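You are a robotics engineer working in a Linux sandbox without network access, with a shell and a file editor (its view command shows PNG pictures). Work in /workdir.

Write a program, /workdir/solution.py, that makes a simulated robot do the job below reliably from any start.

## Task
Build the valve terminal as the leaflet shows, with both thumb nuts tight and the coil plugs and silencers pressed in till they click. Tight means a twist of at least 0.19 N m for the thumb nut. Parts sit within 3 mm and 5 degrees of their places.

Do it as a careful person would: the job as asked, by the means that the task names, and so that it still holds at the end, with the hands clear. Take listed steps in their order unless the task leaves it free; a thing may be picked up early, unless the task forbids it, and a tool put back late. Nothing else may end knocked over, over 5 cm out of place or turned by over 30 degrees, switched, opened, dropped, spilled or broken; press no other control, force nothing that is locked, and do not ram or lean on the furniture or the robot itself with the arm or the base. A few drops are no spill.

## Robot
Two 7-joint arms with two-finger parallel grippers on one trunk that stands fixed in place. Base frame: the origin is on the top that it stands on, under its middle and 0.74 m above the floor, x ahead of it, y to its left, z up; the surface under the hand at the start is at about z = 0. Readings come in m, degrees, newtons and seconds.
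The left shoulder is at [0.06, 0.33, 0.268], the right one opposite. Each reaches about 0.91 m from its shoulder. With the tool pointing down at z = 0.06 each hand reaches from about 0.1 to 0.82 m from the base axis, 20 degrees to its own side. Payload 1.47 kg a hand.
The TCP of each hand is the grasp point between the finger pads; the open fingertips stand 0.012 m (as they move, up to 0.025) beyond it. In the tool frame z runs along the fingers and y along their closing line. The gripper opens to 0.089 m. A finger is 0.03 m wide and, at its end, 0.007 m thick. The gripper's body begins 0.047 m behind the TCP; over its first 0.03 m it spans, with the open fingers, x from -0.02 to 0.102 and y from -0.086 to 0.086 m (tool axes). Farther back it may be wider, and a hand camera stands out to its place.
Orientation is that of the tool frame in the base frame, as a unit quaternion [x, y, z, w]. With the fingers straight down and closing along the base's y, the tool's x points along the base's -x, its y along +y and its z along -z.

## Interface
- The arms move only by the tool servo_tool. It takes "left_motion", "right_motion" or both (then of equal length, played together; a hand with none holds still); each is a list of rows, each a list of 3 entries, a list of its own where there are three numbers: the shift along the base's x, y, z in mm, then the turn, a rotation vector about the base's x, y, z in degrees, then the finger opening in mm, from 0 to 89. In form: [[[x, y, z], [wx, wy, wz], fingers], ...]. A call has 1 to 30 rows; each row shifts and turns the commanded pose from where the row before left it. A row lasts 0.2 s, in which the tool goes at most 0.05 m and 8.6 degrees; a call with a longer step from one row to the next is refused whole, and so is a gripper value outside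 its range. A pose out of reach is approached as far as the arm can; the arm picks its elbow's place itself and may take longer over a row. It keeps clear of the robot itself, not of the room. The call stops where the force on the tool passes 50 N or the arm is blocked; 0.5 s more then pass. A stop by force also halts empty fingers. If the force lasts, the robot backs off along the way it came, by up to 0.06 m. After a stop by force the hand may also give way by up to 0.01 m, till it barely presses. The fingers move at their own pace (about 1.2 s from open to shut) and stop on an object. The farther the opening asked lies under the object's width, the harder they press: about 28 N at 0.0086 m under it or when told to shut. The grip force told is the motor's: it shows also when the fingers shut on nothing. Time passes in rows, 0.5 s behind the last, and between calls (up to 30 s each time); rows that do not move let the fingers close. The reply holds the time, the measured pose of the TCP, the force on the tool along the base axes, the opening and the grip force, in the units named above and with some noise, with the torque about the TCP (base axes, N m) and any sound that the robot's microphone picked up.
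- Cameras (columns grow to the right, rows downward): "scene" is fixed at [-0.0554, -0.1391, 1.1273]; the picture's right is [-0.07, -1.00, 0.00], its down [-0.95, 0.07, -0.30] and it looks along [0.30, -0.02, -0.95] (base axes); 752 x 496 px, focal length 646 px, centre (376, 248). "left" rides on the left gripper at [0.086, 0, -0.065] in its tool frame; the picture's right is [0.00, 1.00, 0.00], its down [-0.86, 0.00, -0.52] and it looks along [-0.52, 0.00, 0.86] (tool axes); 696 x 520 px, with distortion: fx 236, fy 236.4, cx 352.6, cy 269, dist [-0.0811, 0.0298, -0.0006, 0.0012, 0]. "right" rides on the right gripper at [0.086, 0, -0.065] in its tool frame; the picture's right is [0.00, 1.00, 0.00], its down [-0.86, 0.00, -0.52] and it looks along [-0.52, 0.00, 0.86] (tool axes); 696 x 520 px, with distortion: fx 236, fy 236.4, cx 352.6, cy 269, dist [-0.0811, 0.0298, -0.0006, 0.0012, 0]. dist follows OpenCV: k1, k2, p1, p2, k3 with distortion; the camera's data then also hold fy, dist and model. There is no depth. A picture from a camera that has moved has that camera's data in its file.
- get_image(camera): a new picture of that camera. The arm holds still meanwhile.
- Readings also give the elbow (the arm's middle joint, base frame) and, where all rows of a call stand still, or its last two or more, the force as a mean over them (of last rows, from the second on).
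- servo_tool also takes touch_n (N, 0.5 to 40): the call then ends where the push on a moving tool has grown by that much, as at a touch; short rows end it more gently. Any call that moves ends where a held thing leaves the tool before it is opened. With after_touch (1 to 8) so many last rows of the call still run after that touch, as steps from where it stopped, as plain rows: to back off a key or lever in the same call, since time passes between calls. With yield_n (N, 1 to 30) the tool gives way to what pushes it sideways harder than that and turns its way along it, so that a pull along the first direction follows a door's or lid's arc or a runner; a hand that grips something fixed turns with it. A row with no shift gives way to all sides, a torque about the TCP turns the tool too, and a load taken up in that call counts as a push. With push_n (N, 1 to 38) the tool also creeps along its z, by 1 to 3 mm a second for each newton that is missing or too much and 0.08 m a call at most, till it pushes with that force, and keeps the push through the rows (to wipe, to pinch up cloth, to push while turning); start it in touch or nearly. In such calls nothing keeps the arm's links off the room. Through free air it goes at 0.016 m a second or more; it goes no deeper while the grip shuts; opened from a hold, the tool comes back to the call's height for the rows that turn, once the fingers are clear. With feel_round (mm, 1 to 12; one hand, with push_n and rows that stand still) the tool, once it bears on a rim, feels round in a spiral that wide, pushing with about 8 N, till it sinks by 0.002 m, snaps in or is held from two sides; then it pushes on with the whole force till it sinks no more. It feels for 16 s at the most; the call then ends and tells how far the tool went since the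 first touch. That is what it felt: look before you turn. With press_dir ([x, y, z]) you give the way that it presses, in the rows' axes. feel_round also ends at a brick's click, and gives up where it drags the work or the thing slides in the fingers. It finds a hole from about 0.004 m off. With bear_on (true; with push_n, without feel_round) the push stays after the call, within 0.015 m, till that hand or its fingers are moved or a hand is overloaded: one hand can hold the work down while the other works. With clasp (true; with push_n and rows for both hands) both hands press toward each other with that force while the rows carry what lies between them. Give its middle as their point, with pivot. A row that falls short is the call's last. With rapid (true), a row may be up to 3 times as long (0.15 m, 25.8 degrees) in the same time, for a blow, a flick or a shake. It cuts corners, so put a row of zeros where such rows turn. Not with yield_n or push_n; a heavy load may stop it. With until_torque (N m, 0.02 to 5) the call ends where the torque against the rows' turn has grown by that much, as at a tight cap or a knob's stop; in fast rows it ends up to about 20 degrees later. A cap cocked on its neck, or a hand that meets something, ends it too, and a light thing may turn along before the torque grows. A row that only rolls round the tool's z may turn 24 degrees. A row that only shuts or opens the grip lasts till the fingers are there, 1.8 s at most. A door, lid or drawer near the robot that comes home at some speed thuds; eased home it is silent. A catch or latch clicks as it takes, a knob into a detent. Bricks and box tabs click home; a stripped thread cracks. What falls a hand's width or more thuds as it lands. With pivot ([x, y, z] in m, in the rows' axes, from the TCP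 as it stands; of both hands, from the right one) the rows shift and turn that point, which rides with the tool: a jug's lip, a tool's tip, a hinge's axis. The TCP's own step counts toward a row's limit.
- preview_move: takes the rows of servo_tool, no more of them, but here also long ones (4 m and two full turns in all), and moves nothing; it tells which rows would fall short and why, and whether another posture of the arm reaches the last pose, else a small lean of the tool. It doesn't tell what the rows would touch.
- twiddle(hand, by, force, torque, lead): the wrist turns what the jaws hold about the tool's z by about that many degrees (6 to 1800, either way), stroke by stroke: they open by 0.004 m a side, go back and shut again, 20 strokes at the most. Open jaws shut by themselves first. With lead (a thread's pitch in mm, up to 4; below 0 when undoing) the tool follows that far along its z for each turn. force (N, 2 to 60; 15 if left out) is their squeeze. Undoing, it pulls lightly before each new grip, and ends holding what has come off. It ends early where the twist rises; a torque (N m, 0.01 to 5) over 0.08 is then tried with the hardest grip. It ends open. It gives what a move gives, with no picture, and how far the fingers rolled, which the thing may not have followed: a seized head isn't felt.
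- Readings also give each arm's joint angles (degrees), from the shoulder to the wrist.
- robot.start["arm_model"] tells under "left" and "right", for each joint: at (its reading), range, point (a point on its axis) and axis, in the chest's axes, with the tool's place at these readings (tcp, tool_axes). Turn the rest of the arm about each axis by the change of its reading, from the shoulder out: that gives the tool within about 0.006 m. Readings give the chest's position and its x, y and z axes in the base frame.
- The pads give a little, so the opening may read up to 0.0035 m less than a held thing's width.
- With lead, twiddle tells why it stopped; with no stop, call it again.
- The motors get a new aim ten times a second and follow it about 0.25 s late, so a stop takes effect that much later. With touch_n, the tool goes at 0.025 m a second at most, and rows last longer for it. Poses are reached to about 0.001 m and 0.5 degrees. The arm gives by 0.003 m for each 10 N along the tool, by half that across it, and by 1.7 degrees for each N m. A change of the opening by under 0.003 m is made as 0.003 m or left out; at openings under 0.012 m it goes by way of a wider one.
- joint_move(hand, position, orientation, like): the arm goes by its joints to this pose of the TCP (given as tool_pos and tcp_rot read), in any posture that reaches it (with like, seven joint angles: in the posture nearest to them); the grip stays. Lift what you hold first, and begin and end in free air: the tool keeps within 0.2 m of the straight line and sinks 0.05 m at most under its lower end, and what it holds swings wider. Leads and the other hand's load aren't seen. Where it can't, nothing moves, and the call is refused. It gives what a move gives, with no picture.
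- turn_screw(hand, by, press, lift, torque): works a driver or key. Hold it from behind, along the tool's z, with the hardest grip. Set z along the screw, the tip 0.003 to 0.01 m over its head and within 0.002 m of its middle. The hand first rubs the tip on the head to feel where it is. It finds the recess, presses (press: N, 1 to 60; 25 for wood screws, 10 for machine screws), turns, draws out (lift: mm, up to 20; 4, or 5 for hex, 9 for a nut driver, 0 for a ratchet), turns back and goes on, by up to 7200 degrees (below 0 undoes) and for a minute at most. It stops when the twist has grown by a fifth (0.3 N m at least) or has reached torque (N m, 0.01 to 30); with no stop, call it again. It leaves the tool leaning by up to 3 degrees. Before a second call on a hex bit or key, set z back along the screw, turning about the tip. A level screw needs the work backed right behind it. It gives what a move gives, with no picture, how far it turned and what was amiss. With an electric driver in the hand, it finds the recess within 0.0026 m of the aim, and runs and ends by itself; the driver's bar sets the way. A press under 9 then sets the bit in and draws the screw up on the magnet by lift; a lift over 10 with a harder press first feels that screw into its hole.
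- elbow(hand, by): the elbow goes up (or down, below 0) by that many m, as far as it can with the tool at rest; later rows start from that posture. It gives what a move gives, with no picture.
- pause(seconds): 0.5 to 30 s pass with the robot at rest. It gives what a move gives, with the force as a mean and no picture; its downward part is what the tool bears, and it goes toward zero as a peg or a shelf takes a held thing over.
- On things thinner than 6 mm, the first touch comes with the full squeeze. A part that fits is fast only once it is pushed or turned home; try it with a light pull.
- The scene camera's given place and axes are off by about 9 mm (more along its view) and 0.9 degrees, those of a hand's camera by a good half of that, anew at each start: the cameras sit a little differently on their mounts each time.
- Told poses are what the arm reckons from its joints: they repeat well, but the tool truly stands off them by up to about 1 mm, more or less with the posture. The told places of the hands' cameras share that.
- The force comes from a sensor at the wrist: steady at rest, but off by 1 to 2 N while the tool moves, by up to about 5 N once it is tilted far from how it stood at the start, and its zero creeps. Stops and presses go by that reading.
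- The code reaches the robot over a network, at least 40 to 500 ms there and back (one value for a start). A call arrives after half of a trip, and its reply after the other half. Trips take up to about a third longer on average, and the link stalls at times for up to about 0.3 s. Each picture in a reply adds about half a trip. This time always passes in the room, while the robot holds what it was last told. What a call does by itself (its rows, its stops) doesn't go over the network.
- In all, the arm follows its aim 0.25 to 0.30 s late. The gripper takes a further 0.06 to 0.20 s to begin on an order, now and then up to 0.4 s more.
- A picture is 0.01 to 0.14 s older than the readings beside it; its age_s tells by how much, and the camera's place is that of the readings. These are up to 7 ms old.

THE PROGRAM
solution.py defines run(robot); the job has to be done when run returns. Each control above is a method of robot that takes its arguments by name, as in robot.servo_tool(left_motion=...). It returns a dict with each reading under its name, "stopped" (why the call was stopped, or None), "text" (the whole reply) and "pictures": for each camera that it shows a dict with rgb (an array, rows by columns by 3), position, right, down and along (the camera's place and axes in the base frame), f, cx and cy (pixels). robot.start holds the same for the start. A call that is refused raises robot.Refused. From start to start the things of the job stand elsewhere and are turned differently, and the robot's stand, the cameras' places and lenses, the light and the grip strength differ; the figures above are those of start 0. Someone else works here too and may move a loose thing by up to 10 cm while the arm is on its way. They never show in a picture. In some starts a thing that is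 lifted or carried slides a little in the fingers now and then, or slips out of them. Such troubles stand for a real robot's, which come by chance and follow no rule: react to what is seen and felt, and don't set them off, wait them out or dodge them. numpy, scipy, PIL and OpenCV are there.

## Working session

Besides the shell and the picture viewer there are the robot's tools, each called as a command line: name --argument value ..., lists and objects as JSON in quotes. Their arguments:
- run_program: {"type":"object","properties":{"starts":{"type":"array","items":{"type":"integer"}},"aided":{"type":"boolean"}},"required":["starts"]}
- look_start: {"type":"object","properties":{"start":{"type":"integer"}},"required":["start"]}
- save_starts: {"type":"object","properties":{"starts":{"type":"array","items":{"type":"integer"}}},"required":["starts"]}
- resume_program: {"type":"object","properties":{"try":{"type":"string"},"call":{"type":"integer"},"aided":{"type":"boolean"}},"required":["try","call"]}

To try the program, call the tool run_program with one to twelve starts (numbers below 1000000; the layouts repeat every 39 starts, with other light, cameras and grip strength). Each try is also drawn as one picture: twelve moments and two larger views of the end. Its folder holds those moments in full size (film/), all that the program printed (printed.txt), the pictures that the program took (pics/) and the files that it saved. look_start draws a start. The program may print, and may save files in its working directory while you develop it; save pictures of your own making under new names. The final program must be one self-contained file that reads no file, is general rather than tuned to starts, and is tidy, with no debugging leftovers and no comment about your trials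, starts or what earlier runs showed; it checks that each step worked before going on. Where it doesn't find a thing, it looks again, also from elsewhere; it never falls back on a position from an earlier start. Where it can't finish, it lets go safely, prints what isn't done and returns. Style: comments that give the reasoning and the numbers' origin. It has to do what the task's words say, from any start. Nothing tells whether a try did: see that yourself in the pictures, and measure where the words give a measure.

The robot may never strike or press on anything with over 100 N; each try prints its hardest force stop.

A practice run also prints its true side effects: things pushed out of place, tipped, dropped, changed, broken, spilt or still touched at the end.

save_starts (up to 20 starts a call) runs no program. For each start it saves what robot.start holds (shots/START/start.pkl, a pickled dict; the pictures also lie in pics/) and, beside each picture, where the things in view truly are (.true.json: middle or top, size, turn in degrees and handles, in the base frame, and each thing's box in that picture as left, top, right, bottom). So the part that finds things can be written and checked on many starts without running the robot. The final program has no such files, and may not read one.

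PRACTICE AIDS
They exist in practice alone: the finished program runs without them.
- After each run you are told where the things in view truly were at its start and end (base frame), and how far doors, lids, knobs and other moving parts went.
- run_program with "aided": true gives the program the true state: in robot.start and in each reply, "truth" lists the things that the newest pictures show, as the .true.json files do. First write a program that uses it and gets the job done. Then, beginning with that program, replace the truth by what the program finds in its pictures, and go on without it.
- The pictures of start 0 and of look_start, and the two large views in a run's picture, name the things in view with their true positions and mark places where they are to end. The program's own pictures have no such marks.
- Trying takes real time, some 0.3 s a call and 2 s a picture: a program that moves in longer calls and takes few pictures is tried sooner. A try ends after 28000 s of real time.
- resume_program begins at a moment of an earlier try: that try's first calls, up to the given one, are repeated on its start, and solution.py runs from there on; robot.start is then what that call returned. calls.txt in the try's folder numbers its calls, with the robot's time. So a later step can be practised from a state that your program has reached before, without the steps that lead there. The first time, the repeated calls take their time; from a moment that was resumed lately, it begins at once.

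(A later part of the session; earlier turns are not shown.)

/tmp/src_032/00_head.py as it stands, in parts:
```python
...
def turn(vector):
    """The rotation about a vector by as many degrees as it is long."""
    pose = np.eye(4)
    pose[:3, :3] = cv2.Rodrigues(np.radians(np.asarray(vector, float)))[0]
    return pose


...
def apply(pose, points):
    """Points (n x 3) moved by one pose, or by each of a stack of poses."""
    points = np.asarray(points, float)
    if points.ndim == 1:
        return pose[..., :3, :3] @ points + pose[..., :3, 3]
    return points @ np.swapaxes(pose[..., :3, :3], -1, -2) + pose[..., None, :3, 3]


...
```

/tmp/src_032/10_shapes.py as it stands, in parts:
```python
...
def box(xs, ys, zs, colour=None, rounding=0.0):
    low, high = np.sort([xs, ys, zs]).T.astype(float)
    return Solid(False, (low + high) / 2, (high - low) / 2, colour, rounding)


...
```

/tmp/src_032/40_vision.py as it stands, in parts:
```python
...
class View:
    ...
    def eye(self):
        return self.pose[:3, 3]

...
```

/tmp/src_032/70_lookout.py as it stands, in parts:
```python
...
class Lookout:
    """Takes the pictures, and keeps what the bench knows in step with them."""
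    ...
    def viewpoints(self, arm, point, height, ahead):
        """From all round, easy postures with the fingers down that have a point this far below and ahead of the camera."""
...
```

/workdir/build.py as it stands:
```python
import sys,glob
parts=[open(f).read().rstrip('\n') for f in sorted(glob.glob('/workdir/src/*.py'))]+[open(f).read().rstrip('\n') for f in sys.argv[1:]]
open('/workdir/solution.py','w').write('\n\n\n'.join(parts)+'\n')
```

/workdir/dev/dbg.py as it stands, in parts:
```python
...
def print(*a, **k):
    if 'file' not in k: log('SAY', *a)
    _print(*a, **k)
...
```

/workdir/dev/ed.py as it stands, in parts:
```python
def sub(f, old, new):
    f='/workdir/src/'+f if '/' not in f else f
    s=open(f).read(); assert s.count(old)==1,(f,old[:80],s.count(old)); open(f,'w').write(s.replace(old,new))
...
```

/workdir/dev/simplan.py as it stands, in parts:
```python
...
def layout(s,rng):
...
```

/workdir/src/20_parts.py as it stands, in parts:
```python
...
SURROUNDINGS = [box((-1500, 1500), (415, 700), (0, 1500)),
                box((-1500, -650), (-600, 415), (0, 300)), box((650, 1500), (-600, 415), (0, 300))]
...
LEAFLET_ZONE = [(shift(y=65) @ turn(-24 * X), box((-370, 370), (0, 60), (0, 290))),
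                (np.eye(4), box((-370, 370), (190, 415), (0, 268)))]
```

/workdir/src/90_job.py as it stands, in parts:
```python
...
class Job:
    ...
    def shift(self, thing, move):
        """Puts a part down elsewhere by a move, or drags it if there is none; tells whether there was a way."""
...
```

```bash
cd /workdir; cat src/70_lookout.py; cat src/65_manifold.py
```

```text
# ---------------------------------------------------------------- looking about

Viewpoint = namedtuple("Viewpoint", "cost arm joints tool")
Clue = namedtuple("Clue", "weight kind point")  # a place worth studying for a missing part
GRID = np.stack(np.meshgrid(np.arange(-600.0, 601, 20), np.arange(-370.0, 401, 20), [8.0]), -1)[:, :, 0]  # over the table


class Lookout:
    """Takes the pictures, and keeps what the bench knows in step with them."""

    def __init__(self, bench):
        self.bench, self.rig = bench, bench.rig
        self.sightings, self.sheets, self.latest = [], [], None
        self.upset = set()  # kinds of which a part may have fallen over
        self.clues, self.followed, self.last_loss = [], [], 0 * Z
        self.doubt = np.ones(GRID.shape[:2])  # how much it is worth looking at each cell of the grid

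    def viewpoints(self, arm, point, height, ahead):
        """From all round, easy postures with the fingers down that have a point this far below and ahead of the camera."""
        space, mount = self.bench.space(arm, parked=True), arm.camera.told_mount
        place = shift(-ahead, 0, height) @ DOWN @ shift(*-mount[:3, 3])
        tools = np.array([shift(*point) @ turn(yaw * Z) @ place for yaw in range(0, 360, 30)])
        found = []
        for tool in tools[space.for_hand(tools, hand_spheres(WIDEST), FLOOR - MARGIN) > MARGIN + 2]:
            eye = (tool @ mount)[:3, 3]
            if not any(solids.hide(eye, point[None])[0] for solids in (space.room, space.column)):
                joints, cost = arm.reach([tool], space) or (None, np.inf)
                if cost < AWKWARD:  # the arm that is out already saves parking it
                    found.append(Viewpoint(cost + 10 * (not self.rig.other(arm).parked), arm, joints, tool))
        return found

    def visit(self, options, cost=lambda option: option.cost):
        """Takes a picture from the best viewpoint that the arm gets to; gives the view, or None."""
        for option in sorted(options, key=cost)[:4]:
            try:
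                self.bench.send(option.arm, option.joints, opening=WIDEST)
                return option.arm.look()
            except Setback:
                continue
        return None

    # ------------------------------------------------ the fixed scene

    def sight(self, view):
        """Measures the manifold in a picture and adjusts it, and the cameras, to all measures so far."""
        if sighting := sight_manifold(view, self.bench.manifold):
            self.sightings.append(sighting)
            self.bench.manifold = calibrate([arm.camera for arm in self.rig.arms], self.sightings)

    def begin(self):
        """Finds the manifold, has each camera see it from all sides to learn where that camera sits, and reads these views."""
        bench, views = self.bench, [arm.view_of(self.rig.robot.start) for arm in self.rig.arms]
        for view in views:
            self.sight(view)
        if bench.manifold is None:
            self.seek_manifold()
        bench.fixtures = [(bench.manifold, solid) for solid in SURROUNDINGS]
        bench.fixtures += [(bench.manifold @ pose, solid) for pose, solid in LEAFLET_ZONE]
        for arm in self.rig.arms:
            arm.choose_parking(bench.space(arm, parked=True))
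        for arm in self.rig.arms[::-1]:
            options = [option for x in (-45, 45) for option in self.viewpoints(arm, apply(bench.manifold, (x, 0, 45)), 210, 100)]
            for _ in range(7):
                if sum(sighting.view.camera is arm.camera for sighting in self.sightings) > 3:
                    break
                taken = np.array([view.tool for view in views if view.camera is arm.camera])

                def sameness(option):
                    steps = difference(taken, np.broadcast_to(option.tool, taken.shape))
                    return option.cost - (0.1 * length(steps[:, :2]).clip(0, 150) + 0.6 * length(steps[:, 3:]).clip(0, 70)).min()

                if view := self.visit(options, sameness):
                    views.append(view)
                    self.sight(view)
        self.find_leaflet(views)
        for view in views[2:]:
            self.observe(view)

    def seek_manifold(self):
        """Looks for the manifold from well above the leaflet, over the middle of each arm's reach."""
        for arm, y, yaw in itertools.product(self.rig.arms, (0, 150, -150), (0, 40, -40)):
            tool = shift(300, y, 400) @ turn(yaw * Z) @ DOWN
            posture = arm.reach([tool], self.bench.space(arm, parked=True))
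            if view := posture and self.visit([Viewpoint(posture.cost, arm, posture.joints, tool)]):
                self.sight(view)
            if self.bench.manifold is not None:
                return
        raise Setback("the manifold is nowhere to be seen")

    def find_leaflet(self, views):
        """Fits the leaflet to where paper hides the table, and keeps the arms off its true place from then on."""
        bench, samples = self.bench, []
        for view in views:
            evidence = self.evidence(view, [])
            pixels = np.flatnonzero(evidence.colours == TABLE_TOP)[::17]
            gains = evidence.gain(evidence.coarse_tones.reshape(-1, 3)[pixels], LIGHT, TABLE_TOP)
            samples.append((view.eye, evidence.rays[pixels], gains))

        def paper(values):
            tents = [Obstacles(leaflet(pose)[1:]) for pose in bench.manifold @ planar(values)]
            return np.array([sum(gains[tent.cast(eye, rays)[1] >= 0].sum() for eye, rays, gains in samples) for tent in tents])

        guesses = np.array(list(itertools.product(range(-150, 151, 60), range(215, 320, 25), range(-16, 17, 8))), float)
        best, _ = climb(paper, guesses, np.array([210, 100]), steps=(10, 6, 4, 3, 2, 1))
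        self.sheets = leaflet(bench.manifold @ planar(best[None])[0], grown=8)
        bench.fixtures = [(bench.manifold, solid) for solid in SURROUNDINGS] + self.sheets

    # ------------------------------------------------ the parts

    def scene(self, things):
        """What a camera has before it besides its own hand, the table first: the fixed scene, the robot, and these things."""
        posed = [(self.bench.manifold, solid) for solid in [TABLE] + MANIFOLD.solids] + self.sheets
        return posed + self.bench.body + [solid for thing in things for solid in thing.solids]

    def evidence(self, view, things):
        return Evidence(view, self.scene(things) + view.hand(2.5))

    def cover(self, view, thing, grown):
        """All that may hide a part in a picture."""
        return Obstacles(self.scene(other for other in self.bench.things if other is not thing) + view.hand(grown))

    def covered(self, camera, tool, opening=WIDEST):
        """Which cells of the grid a camera sees from this pose of its hand, near enough to be sure of a plug."""
        eye, cells = tool @ camera.mount, apply(self.bench.manifold, GRID.reshape(-1, 3))
        seen = camera.shows(camera.pixels(apply(inverse(eye), cells)), 15) & (length(cells - eye[:3, 3]) < 450)
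        cover = Obstacles(self.scene(self.bench.things) + hand_in_view(tool, opening, 2.5))
        seen[seen] = ~cover.hide(eye[:3, 3], cells[seen], grown=3)
        return seen.reshape(GRID.shape[:2])

    def observe(self, view):
        """Reads a picture: a part that it gainsays, or shows much better than before, is found anew."""
        things, self.latest = self.bench.things, view
        evidence, doubted = self.evidence(view, [thing for thing in things if thing.fitted]), {}
        for thing in sorted((thing for thing in things if not thing.fitted), key=lambda thing: length(thing.middle - view.eye)):
            seen = evidence.appraise(thing.kind.shape, thing.pose)
            judged = seen.share > 0.4 and length(thing.middle - view.eye) < FARTHEST - 60
            if judged and (seen.fit < 0.1 or seen.sharpness > 1.25 * thing.sharpness):
                doubted[thing] = seen.fit
            else:
                evidence.paint(thing.solids)
        wanted = {kind for kind in KINDS if sum(thing.kind is kind and thing.fitted for thing in things) < kind.count}
        fresh = detect(evidence, wanted, self.upset, doubted)
        taken = Obstacles(solid for thing in fresh for solid in thing.solids)
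        for thing, fit in doubted.items():
            if fit < 0 or taken.clearance(carry(thing.pose, thing.kind.spheres)) < -3:
                things.remove(thing)
                self.suspect(thing.middle, 0.3 * (fit < 0))
        for thing in fresh:
            same = [old for old in doubted if old.kind is thing.kind and np.less(thing.gap_to(old.pose), (6, 20)).all()]
            thing.unsure = same[0].unsure if same else thing.kind in self.upset
        things += fresh
        for kind in KINDS:  # where there seem to be too many, the least sure are old places or illusions
            ranked = sorted((thing for thing in things if thing.kind is kind),
                            key=lambda thing: -thing.trust - 9 * thing.fitted - 4 * thing.studied - 0.5 * (thing in fresh))
            for thing in ranked[kind.count:]:
                things.remove(thing)
        self.doubt[self.covered(view.camera, view.tool, view.opening)] *= 0.15
        for kind in filter(self.bench.missing, self.upset):
            for area, patch in evidence.patches([TELLTALE[kind]], anywhere=True):
                point = view.eye + unit(evidence.rays[patch].mean(0)) * (np.median(evidence.depth.ravel()[patch]) - 15)
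                self.clues.append(Clue(min(area, 400) / (100 + length(point - self.last_loss)), kind, point))

    def confirm(self, view, thing):
        """Whether a picture shows a part within a few mm of where it is thought to be; its pose is refined on the way."""
        return refine(view, thing, self.cover(view, thing, 0), stiffness((1.5, 1.5, 0.3, 0.2, 0.2, 3))) > 0.33

    def miss(self, kind, point):
        """Notes that a part was lost at a point; falling, it may have pushed others."""
        for thing in self.bench.things:
            if length(thing.middle - point) < 200 and not thing.studied:
                thing.sharpness = 0
        self.upset.add(kind)
        self.suspect(point, 3)
        self.clues, self.followed, self.last_loss = [Clue(0, kind, point)], [], point

    def suspect(self, point, weight=1.0):
        """Makes the next search begin round this point."""
        self.doubt += weight * np.exp(-0.5 * (length((apply(self.bench.manifold, GRID) - point)[..., :2]) / 90) ** 2)

    def search(self):
        """Takes and reads one more picture, of the part of the table that is most in doubt."""
        bench, cells = self.bench, apply(self.bench.manifold, GRID)
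        body = Obstacles(self.scene(bench.things)[1:])
        free = body.clearance(np.dstack([cells, np.zeros(cells.shape[:2])])[..., None, :]) > 8
        # Parts are laid out within reach, and seldom behind the leaflet or at the table's rim.
        worth = free * np.exp(-(length(GRID[..., :2] / (560, 330)) / 1.1) ** 4)
        for _ in range(8):
            most = cv2.GaussianBlur(self.doubt * worth, (0, 0), 3) * free
            point = cells.reshape(-1, 3)[most.argmax()]
            options = [option for arm in self.rig.arms for height, ahead in ((250, 70), (230, 210))
                       for option in self.viewpoints(arm, point, height, ahead)]
            stake = (self.doubt * worth * (length(cells - point) < 300)).sum()
            view = self.visit(options, lambda option: option.cost
                              - 80 * (self.doubt * worth)[self.covered(option.arm.camera, option.tool)].sum() / stake)
            self.doubt[length(cells - point) < 70] *= 0.3
            if view:
                return self.observe(view)
        raise Setback("the arms find no place to look from")

    def survey(self):
        """Looks about till the whole kit is known, so that no hand comes down on a part unseen."""
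        for _ in range(10):
            if any(map(self.bench.missing, KINDS)):
                self.search()

    def find(self, kind):
        """The loose parts of a kind; one that is missing is searched for first, as it may lie in the way."""
        for count in range(32):
            if not self.bench.missing(kind):
                break
            if count == 7:  # the terminal itself has the best hiding places
                self.upset.add(kind)
                self.clues += [Clue(0, kind, apply(self.bench.manifold, (x, 0, 70))) for x in (0, -130, 130)]
            clues = [clue for clue in self.clues
                     if clue.kind is kind and all(length(clue.point - point) > 45 for point in self.followed)]
            if clues and count % 2 == 0:
                self.followed.append(max(clues, key=lambda clue: clue.weight).point)
                self.study(kind, self.followed[-1])
            else:
                self.search()
        if not self.bench.loose(kind):
            raise Setback(f"no {kind.name} is to be found")
        return self.bench.loose(kind)

    def study(self, kind, point):
        """Takes pictures of a point from three sides, and finds the part of a kind that is missing or unsure there."""
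        options = [option for arm in self.rig.arms for height, ahead in ((165, 70), (160, 135), (240, 120))
                   for option in self.viewpoints(arm, point, height, ahead)]
        views, close = [], [self.latest] if length(self.latest.eye - point) < 200 else []

        def sameness(option):
            line = (option.tool @ option.arm.camera.mount)[:3, 3] - point
            apart = min([length(unit(line) - unit(view.eye - point)) for view in views] + [0.9])
            return option.cost + 0.15 * length(line) - 80 * apart + 15 * bool(views and option.arm.camera is not views[-1].camera)

        for _ in range(3):
            if view := self.visit(options, sameness):
                views.append(view)
                self.observe(view)
        # What single pictures have made of it gives way to what they show together.
        guesses = [thing for thing in self.bench.loose(kind) if thing.unsure and length((thing.middle - point)[:2]) < 60]
        guess = min(guesses, key=lambda thing: length(thing.middle - point), default=None)
        others = [thing for thing in self.bench.things if thing is not guess]
        if views and (guess or self.bench.missing(kind)):
            evidences = [self.evidence(view, others) for view in views + close]
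            places = [self.bench.manifold @ step.place for step in STEPS if step.kind is kind]
            if found := reconstruct(evidences, kind, guess.middle if guess else point, places):
                self.bench.things[:] = others + [found]
        if guess:
            guess.sharpness, guess.unsure = 0, False

    def inspect(self, thing):
        """Looks closely at a part that is unsure, or was only seen from afar; tells whether it did."""
        point = np.append(thing.middle[:2], apply(thing.pose, thing.kind.shape.edge_points)[:, 2].max() + 3)
        if thing.unsure:
            self.study(thing.kind, point)
            return True
        if thing.sharpness > 0.7 or thing.inspected:
            return False
        thing.inspected = True
        for height, ahead in ((165, 70), (190, 150), (260, 60)):
            if view := self.visit([option for arm in self.rig.arms for option in self.viewpoints(arm, point, height, ahead)]):
                self.observe(view)
                return True
        return False
# ---------------------------------------------------------------- finding the manifold and measuring the cameras

def spot_manifold(view, yaws):
    """The manifold's rough pose by its five dark gaskets, sought in the picture redrawn from above; None if they don't show."""
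    cell, half, centre = 3.0, 190, 330 * X  # the stations then lie 12 cells apart
    steps = np.arange(-half, half + 1) * cell
    pixels = view.pixels(np.stack([*np.meshgrid(steps, steps), np.full((len(steps),) * 2, DECK)], -1) + centre)
    top = view.sample(np.log(view.rgb.mean(2) + 5), pixels)

    def best(yaws, scales):
        found = []
        for yaw, scale in itertools.product(yaws, scales):
            spin = cv2.getRotationMatrix2D((half, half), yaw, 1 / scale)
            turned = cv2.warpAffine(top, spin, top.shape, borderMode=cv2.BORDER_REPLICATE)
            gasket, deck = cv2.blur(turned, (7, 17)), cv2.blur(turned, (5, 17))
            sides = np.array([np.roll(deck, at + side, 1) - np.roll(gasket, at, 1)
                              for at in range(-24, 25, 12) for side in (-6, 6)])
            _, contrast, _, middle = cv2.minMaxLoc(np.minimum(sides.mean(0), sides.min(0) + 0.3))
            found.append((contrast, yaw, scale, middle))
        return max(found)

    # A camera that sits up to 20 mm off its told place shows the pattern up to a tenth larger or smaller.
    rough = best(yaws, (0.95, 1.05))[1]
    contrast, yaw, scale, middle = best(rough + np.arange(-3.0, 4), np.arange(0.89, 1.12, 0.02))
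    if contrast < 0.55:  # the gaskets are darker than the deck by 0.7 to 1 in log brightness
        return None
    pose = shift(*centre) @ turn(yaw * Z) @ shift(*((np.array(middle) - half) * cell * scale))
    return shift(*((view.eye - apply(pose, DECK * Z)) * (1 - 1 / scale))) @ pose


def right_way_round(view, pose):
    """The gaskets look the same from both sides; the blue ports are at the back."""
    def blueness(candidate):
        rims = [(x + 6 * np.cos(a), y + 6 * np.sin(a), PORT_TOP) for x, y in PORTS for a in range(6)]
        pixels = view.pixels(apply(candidate, rims))
        rgb = view.sample(view.rgb, pixels[None])[0] + 5
        return (np.log(rgb[:, 2] / rgb[:, 0]).clip(0) * view.shows(pixels)).sum()

    return max((pose, pose @ turn(180 * Z)), key=blueness)


# One picture's measure of the manifold: the pose in the camera's frame, and the information on it in base axes.
Sighting = namedtuple("Sighting", "view seen information")


def sight_manifold(view, known):
    """Measures the manifold in one picture; a known pose, if there is one, narrows the search for its heading."""
    cover = Obstacles(view.hand(12))
    pose = spot_manifold(view, np.arange(-180.0, 0, 4) if known is None else [heading(known)])
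    if pose is None:
        return None
    pose = right_way_round(view, pose) if known is None else pose
    # The gaskets alone come first: the many parallel edges round the deck are easily taken for each other.
    prior = stiffness((20, 20, 20, 0.7, 0.7, 5))
    pose = fit_pose(GASKETS, pose, [(view, cover)], prior, (4, 3, 3, 2, 2))
    pose = fit_pose(MANIFOLD, pose, [(view, cover)], prior, (2.5, 2.5, 2, 2, 1.5, 1.5))
    match = match_edges(view, MANIFOLD, pose, cover, 1.5)
    if (match.weights * (np.abs(match.misses) < 0.6)).sum() < max(200, 0.5 * len(match.misses)):
        return None
    information = normal_equations(match, pose[:3, 3], 1.5)[0] + 1e-3 * np.eye(6)
    # The arm truly stands up to 1 mm off its told pose, which no number of edge points averages out.
    doubt = np.linalg.inv(information) + np.diag(np.square([0.5, 0.5, 0.5, 0.2, 0.2, 0.1]))
    # Glare widens bright faces by a fraction of a pixel, which shows as an error in range: 0.5 mm at 250, 3 at 600.
    sight_line = pose[:3, 3] - view.eye
    doubt[:3, :3] += np.outer(sight_line, sight_line) * (8e-6 * length(sight_line)) ** 2
    return Sighting(view, inverse(view.pose) @ pose, np.linalg.inv(doubt))


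def calibrate(cameras, sightings):
    """Sets the cameras' mounts so that all sightings show one manifold that stands on the table, and gives its pose."""
    first = sightings[0].view.pose @ sightings[0].seen
    weights = [np.linalg.cholesky(sighting.information).T for sighting in sightings]

    def settle(values):
        for camera, step in zip(cameras, values[3:].reshape(-1, 6)):
            camera.mount = moved(camera.told_mount, step)
        return shift(first[0, 3] + values[0], first[1, 3] + values[1]) @ turn((heading(first) + values[2]) * Z)

    def misses(values):
        pose = settle(values)
        rows = [weight @ difference(pose, s.view.pose @ s.seen) for s, weight in zip(sightings, weights)]
        softened = [row / (1 + (length(row) / 6) ** 2) ** 0.25 for row in rows]  # one bad fit must not spoil the rest
        return np.concatenate(softened + [values[3:] / np.tile([10, 10, 10, 0.7, 0.7, 0.7], len(cameras))])

    return settle(least_squares(misses, np.zeros(3 + 6 * len(cameras))).x)
```

```bash
cd /workdir/dev; export OMP_NUM_THREADS=1; python - <<'EOF'
from ed import *
sub('70_lookout.py','range(215, 320, 25)','range(165, 320, 25)')
EOF
cat > t83.py <<'EOF'
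from simplan import *
OLD=[(shift(y=100) @ turn(-20 * X), box((-370, 370), (0, 40), (0, 285))),(np.eye(4), box((-370, 370), (200, 415), (0, 268)))]
for s in (0,1,6,8,12,15,16,22,27):
    rig,b=layout(s,np.random.default_rng(0)); b.things=[]; lo=Lookout(b); row=[]
    for Zn in OLD,LEAFLET_ZONE:
        b.fixtures=[(b.manifold,x) for x in SURROUNDINGS]+[(b.manifold@p,x) for p,x in Zn]
        for a in rig.arms:
            o=[o for x in (-45,45) for o in lo.viewpoints(a,apply(b.manifold,(x,0,45)),210,100)]
            row.append(len(o))
    print(s,row)
EOF
python t83.py; (timeout 560 python simplan.py - "range(20,29)" 0 > /tmp/a.txt &); timeout 560 python simplan.py fall "range(20,27)" 100 > /tmp/b.txt; cut -c1-220 /tmp/a.txt /tmp/b.txt
```

```text
0 [22, 24, 22, 24]
1 [24, 24, 24, 24]
6 [24, 24, 24, 24]
8 [24, 24, 24, 24]
12 [24, 24, 24, 24]
15 [24, 24, 24, 24]
16 [24, 24, 24, 24]
22 [24, 24, 24, 24]
27 [24, 17, 24, 17]
28 28 coil plug in station 2 rest 0 [123. -26.   9.] [ 146. -177.    9.] True ['l> 19+2+2', 'noroute', 'l> 12+2+4', 'l 3+6+11'] 19.2s
n 122 fail 0 moves Counter({1: 75, 2: 46, 4: 1}) flipped 0 noroute 1 time 3.6 max 19.2
leeways Counter({70: 165, 150: 3, inf: 2}) height pct [145.61 172.87 178.72 673.38] len [ 279.56  558.59  655.63 1602.5 ] time [0.18 0.45 0.99 7.46]
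coil plug inf 528 1135 7s [ 68. -34.  55. 174. -28.  55. 134.] [52. 44. -3. 71. 28. 90. 43.]
silencer inf 673 1603 4s [ 73. -18.  -0. 160.   7.  80.   6.] [145. -15.  -3. 158. -26.  74. -22.]
20 120 right thumb nut rest 1 [433. -99.  12.] [171. 132.  12.] True ['drag r [-39.  -8.   0.] lean 0 c18', 'l> 20+15+10', 'r 0+2+2'] 16.3s
21 121 blue valve in station 2 rest 4 [423.  95.  27.] [ 77. 122.  27.] True ['r> 13+0+4', 'r> 45+1+10', 'r 0+2+17'] 4.6s
21 121 blue valve in station 5 rest 3 [-17. 148.  27.] [  21. -317.   27.] True ['l> 13+79+3', 'l> 20+3+11', 'r 0+9+2'] 5.5s
21 121 left thumb nut rest 2 [ 491. -167.    9.] [339. 189.   9.] True ['r> 20+1+17', 'r> 20+2+11', 'r 0+1+6'] 11.8s
21 121 coil plug in station 2 rest 0 [526. -79.   9.] [251. 224.   9.] True ['drag l [ 14. -69.   0.] lean 0 c19', 'l 0+5+6'] 4.7s
22 122 white valve in station 1 rest 5 [356. 206.  17.] [-236.   56.   17.] True ['r> 20+2+11', 'l> 20+1+8', 'r 0+2+2'] 4.7s
22 122 blue valve in station 2 rest 5 [326. 342.  17.] [-372.   27.   17.] True ['r> 20+1+15', 'l> 21+4+7', 'r 0+10+17'] 6.1s
22 122 coil plug in station 2 rest 2 [ 448. -207.   14.] [177. 147.  14.] True ['l> 19+5+9', 'r> 19+1+16', 'r 0+10+7'] 11.5s
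23 123 white valve in station 3 rest 5 [450. 147.  17.] [-176.  151.   17.] True ['r> 13+4+2', 'r> 20+14+16', 'r 0+2+17'] 6.8s
23 123 left thumb nut rest 2 [ 365. -212.    9.] [183.  64.   9.] True ['r> 20+7+12', 'r> 20+4+6', 'r 0+2+2'] 23.8s
23 123 right thumb nut rest 1 [ 465. -419.   12.] [390. 163.  12.] True ['r> 13+1+14', 'r> 20+14+6', 'l 0+3+2'] 10.4s
24 124 blue valve in station 2 rest 5 [258.  39.  17.] [-269.  -43.   17.] True ['l> 20+1+4', 'r> 20+2+7', 'l 0+8+17'] 5.9s
25 125 blue valve in station 2 rest 4 [205. 241.  27.] [-72. -95.  27.] True ['l> 20+24+2', 'r> 20+1+11', 'r 12+11+18'] 8.9s
25 125 white valve in station 3 rest 4 [387. 461.  27.] [-291.   88.   27.] True ['l> 20+27+19', 'l> 0+9+3', 'r 0+9+17'] 7.4s
25 125 left thumb nut rest 2 [ 209. -124.    9.] [294. -92.   9.] True ['l> 20+1+7', 'r> 20+1+6', 'r 0+13+5'] 6.7s
25 125 right thumb nut rest 2 [ 490. -268.    9.] [439. 189.   9.] True ['l> 20+2+13', 'r> 20+25+6', 'l 0+4+2'] 4.3s
25 125 coil plug in station 1 rest 2 [239. 223.  13.] [-53. -62.  13.] True ['drag r [-58. -39.   0.] lean 0 c20', 'l> 19+15+21', 'l 0+19+21'] 17.6s
25 125 coil plug in station 2 rest 0 [385. -26.   9.] [196.  85.   9.] True ['drag l [-58. -39.   0.] lean 0 c19', 'l> 12+2+12', 'l 0+10+6'] 12.5s
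26 126 white valve in station 1 rest 5 [400. 312.  17.] [-242.  101.   17.] True ['r> 20+2+21', 'l> 20+17+14', 'r 0+8+2'] 5.8s
26 126 blue valve in station 2 rest 4 [245. 422.  27.] [-353.  -54.   27.] True ['l> 20+1+17', 'r> 20+21+22', 'r 12+4+18'] 5.7s
26 126 white valve in station 3 rest 5 [343. 425.  17.] [-355.   43.   17.] True ['l> 13+6+12', 'r> 20+5+11', 'l 0+12+19'] 7.1s
26 126 blanking block in station 4 rest 3 [101. 220.  15.] [-150. -198.   15.] True ['r> 24+18+17', 'l> 24+1+8', 'l 0+7+17'] 9.7s
n 95 fail 0 moves Counter({2: 48, 1: 26, 3: 21}) flipped 0 noroute 0 time 5.0 max 23.8
leeways Counter({70: 179, inf: 2}) height pct [144.34 170.6  183.75 881.77] len [ 258.22  474.5   628.86 2175.4 ] time [0.15 0.38 0.99 3.99]
coil plug inf 446 805 3s [ 69. -25.  76. 159. -12.  71. 143.] [ 54.   8.   2. 124. -19.  79. -25.]
coil plug inf 882 2175 4s [ 69. -25.  76. 159. -12.  70. 143.] [-10. -30.  -0. 165.  40.  60.  54.]
```

```bash
cd /workdir; python build.py dev/dbg.py && python -m py_compile solution.py && awk 'length>132' src/*.py | wc -l; cat dev/dbg.py | head -120; rm -rf /tmp/src_035; cp -r src /tmp/src_035; df -h /workdir | tail -1; du -sh runs
```

```text
0
import pickle, os, time, traceback
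np.set_printoptions(suppress=True, precision=2, linewidth=250)
LOG = open('log.txt', 'w')
def log(*a): print(*a, file=LOG, flush=True)
SKIP = ('left_', 'right_', 'chest', 't:', 'left joints', 'right joints')
G = dict(n=0, pics=0, truth=[], job=None, t0=time.time())
_call = Rig.call
def _logged(self, control, **a):
    try: r = _call(self, control, **a)
    except self.robot.Refused as e:
        G['n'] += 1; log('   REFUSED', control, e, np.round(a.get('like', 0))); raise
    G['n'] += 1
    if r.get('truth') is not None and r.get('pictures'): G['truth'] = r['truth']
    keys = {k: v for k, v in r.items() if not k.startswith(SKIP) and not k.startswith('stopped') and k not in ('text', 'pictures', 'truth', 't', 'stopped', 'taken')}
    side = a.get('hand') or a.get('camera') or ('left' if 'left_motion' in a else 'right')
    arm = self.arms[side == 'right']
    opts = {k: v for k, v in a.items() if not k.endswith('_motion') and k not in ('position', 'orientation', 'like', 'hand', 'camera', 'press_dir')}
    extra = 'dq %.1f' % np.abs(arm.joints - a['like']).max() if control == 'joint_move' else ''
    if control == 'get_image':
        G['pics'] += 1; job = G['job']; P = dict(r['pictures'][side]); P['rgb'] = cv2.imencode('.png', np.asarray(P['rgb'], np.uint8))[1]
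        h = job.hands.hold
        pickle.dump(dict(P=P, truth=r.get('truth'), state={k: v for k, v in self.arms[0].readings.items() if k not in ('pictures', 'truth', 'text', 'arm_model')},
                         things=[(t.kind.name, t.pose, t.fitted, t.sharpness, t.trust) for t in job.bench.things], fitted=list(job.fitted), n=G['n'],
                         hold=h and (h.thing.kind.name, h.pose, tuple(h.move.grasp))), open('%03d_%s.pkl' % (G['pics'], side[0]), 'wb'))
        log('  #%d PIC %03d_%s' % (G['n'], G['pics'], side[0]), 'by', traceback.extract_stack()[-3].name); return r
    log('  #%d %.0fs %s %s' % (G['n'], self.arms[0].readings['t'], control[:5], side[0]), opts or '', arm.tool[:3, 3].round(1), 'F', arm.force, 'w %.1f' % arm.opening, 'T', np.array(arm.readings[side + '_wrist_torque']), 'q', arm.joints.round().astype(int), 'dR', difference(G.get('ref', arm.tool), arm.tool)[3:].round(1) if control != 'joint_move' and 'ref' in G else '', (r.get('stopped') or '')[:70], keys or '', extra)
    return r
Rig.call = _logged
def wrap(cls, name, after=None, before=None):
    old = getattr(cls, name)
    def new(self, *a, **k):
        b = before(self, *a, **k) if before else None
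        r = old(self, *a, **k)
        if after: after(self, r, b, *a, **k)
        return r
    setattr(cls, name, new)
def truth_near(c, d=20): return [(u['name'][-6:], (1000 * np.array(u['centre']) - c).round(1), u['yaw'], u['tilt']) for u in G['truth'] if length(1000 * np.array(u['centre']) - c) < d]
def _begun(self, *a):
    b = self.bench; pickle.dump((b.manifold, [x.camera.mount for x in b.rig.arms]), open('cal.pkl', 'wb')); pickle.dump(self.sheets[0][0], open('tent.pkl', 'wb'))
    log('BEGUN M', b.manifold[:2, 3], round(heading(b.manifold), 1), len(self.sightings), 'tent', self.sheets[0][0][:2, 3], [difference(x.camera.told_mount, x.camera.mount) for x in b.rig.arms])
wrap(Lookout, 'begin', _begun)
def _obs(self, r, b, view):
    old, t0 = b; now = self.bench.things
    f = lambda t: '%s(%.0f,%.0f,%.0f|%.0f,%.0f s%.1f t%.1f%s)' % (t.kind.name.replace('silencer holder', 'holder')[:5], *t.middle, heading(t.pose), np.degrees(np.arccos(np.clip(t.pose[2, 2], -1, 1))), t.sharpness, t.trust, '?' * t.unsure)
    log('   obs %d things %.1fs' % (len(now), time.time() - t0), ' '.join('-' + f(t) for t in old if t not in now and not any(length(u.middle - t.middle) < 8 and u.kind is t.kind for u in now)), ' '.join('+' + f(t) for t in now if t not in old))
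wrap(Lookout, 'observe', _obs, lambda self, *a: (list(self.bench.things), time.time()))
def _rec(evidences, kind, point, places):
    t0 = time.time(); r = _reconstruct(evidences, kind, point, places)
    log('STUDY', kind.name, point.round(), len(evidences), 'views ->', r and (r.middle.round(1), 'up', r.pose[2, :3].round(2), 'yaw %.0f' % heading(r.pose)), '%.0fs' % (time.time() - t0), 'truth', truth_near(r.middle if r else point, 20 if r else 80)); return r
_reconstruct, reconstruct = reconstruct, _rec
wrap(Job, 'lose', None, lambda self, step: log('LOSE', step.name, 'b %.2f' % G.get('backing', 0), truth_near(apply(self.bench.manifold @ step.place, step.kind.shape.middle), 40)))
wrap(Lookout, 'search', None, lambda self: log('SEARCH'))
wrap(Lookout, 'inspect', lambda self, r, b, t: r and log('INSPECTED', t.kind.name, t.middle))
wrap(Hands, 'drag', lambda self, r, b, t, d: log('   truth after', truth_near(b, 80)), lambda self, t, d: (log('DRAG', t.kind.name, t.middle.round(), d.arm.side, 'way', d.way.round(), 'tool z', d.access.pose[:3, 2], 'cost %.0f' % d.access.cost), t.middle)[1])
wrap(Job, 'attempt', lambda self, r, b, task: log('DONE' if r else 'AGAIN', task.name, '%.0fs' % self.rig.arms[0].readings['t']))
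wrap(Hands, 'pick', None, lambda self, t, m: log('PICK', t.kind.name, t.middle.round(), m.arm.side, 'fits' if m.fits else 'STAGE to %s' % m.place.pose[:3, 3].round(), 'cost %.0f %.0f %.0f' % (m.grasp.cost, m.pick.cost, m.place.cost), 'real %.0f' % (time.time() - G['t0'])))
def _held(self, r, b, thing, move):
    tm = shift(*self.shape.middle); log('   hold vs plan', difference(inverse(move.grasp.tool) @ tm, self.pose @ tm))
wrap(Hold, '__init__', _held)
def _meas(self, r, b, view):
    tm = shift(*self.shape.middle); log('   measure %.2f' % r, difference(b @ tm, self.pose @ tm), 'truth', truth_near(apply(view.tool @ self.pose, self.shape.middle)))
wrap(Hold, 'measure', _meas, lambda self, v: self.pose)
wrap(Job, 'manifold_in', lambda self, r, b, view, step, *a: log('   manifold', difference(self.bench.manifold @ step.place, r @ step.place)))
wrap(Job, 'seat', lambda self, r, b, step, arm, tool: log('SEAT', step.name, r, 'from', b, 'to', difference(tool, arm.tool)), lambda self, step, arm, tool: (G.update(ref=tool), difference(tool, arm.tool))[1])
wrap(Job, 'come_over', lambda self, r, b, *a: G.update(ref=r[1]))
wrap(Hands, 'withdraw', lambda *a: G.pop('ref', 0))
wrap(Job, 'locate', lambda self, r, b, step, arm: log('   locate %.1f b %.2f' % (r, G['backing']), truth_near(apply(self.bench.manifold @ step.place, step.kind.shape.middle))))
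_bf = best_fit
def best_fit(*a):
    r = _bf(*a); G['backing'] = r[1]; return r
_refine = refine
def refine(view, thing, cover, prior):
    p = thing.middle; r = _refine(view, thing, cover, prior)
    if prior is not ON_TABLE: log('   low %.2f' % r, thing.middle - p, 'truth', truth_near(thing.middle))
    return r
_print = print
def print(*a, **k):
    if 'file' not in k: log('SAY', *a)
    _print(*a, **k)
wrap(Job, '__init__', lambda self, r, b, robot: (G.update(job=self), pickle.dump(robot.start, open('start.pkl', 'wb'))))
_run = run
def run(robot):
    try: _run(robot)
    except Exception: log(traceback.format_exc()); raise
    finally: print('real %.0f cpu %.0f sim %.0f calls %d pics %d fitted %d' % (time.time() - G['t0'], time.process_time(), G['job'].rig.arms[0].readings['t'], G['n'], G['pics'], len(G['job'].fitted)))
/dev/vda        252G   12G   70G  15% /
9.8G	runs
```

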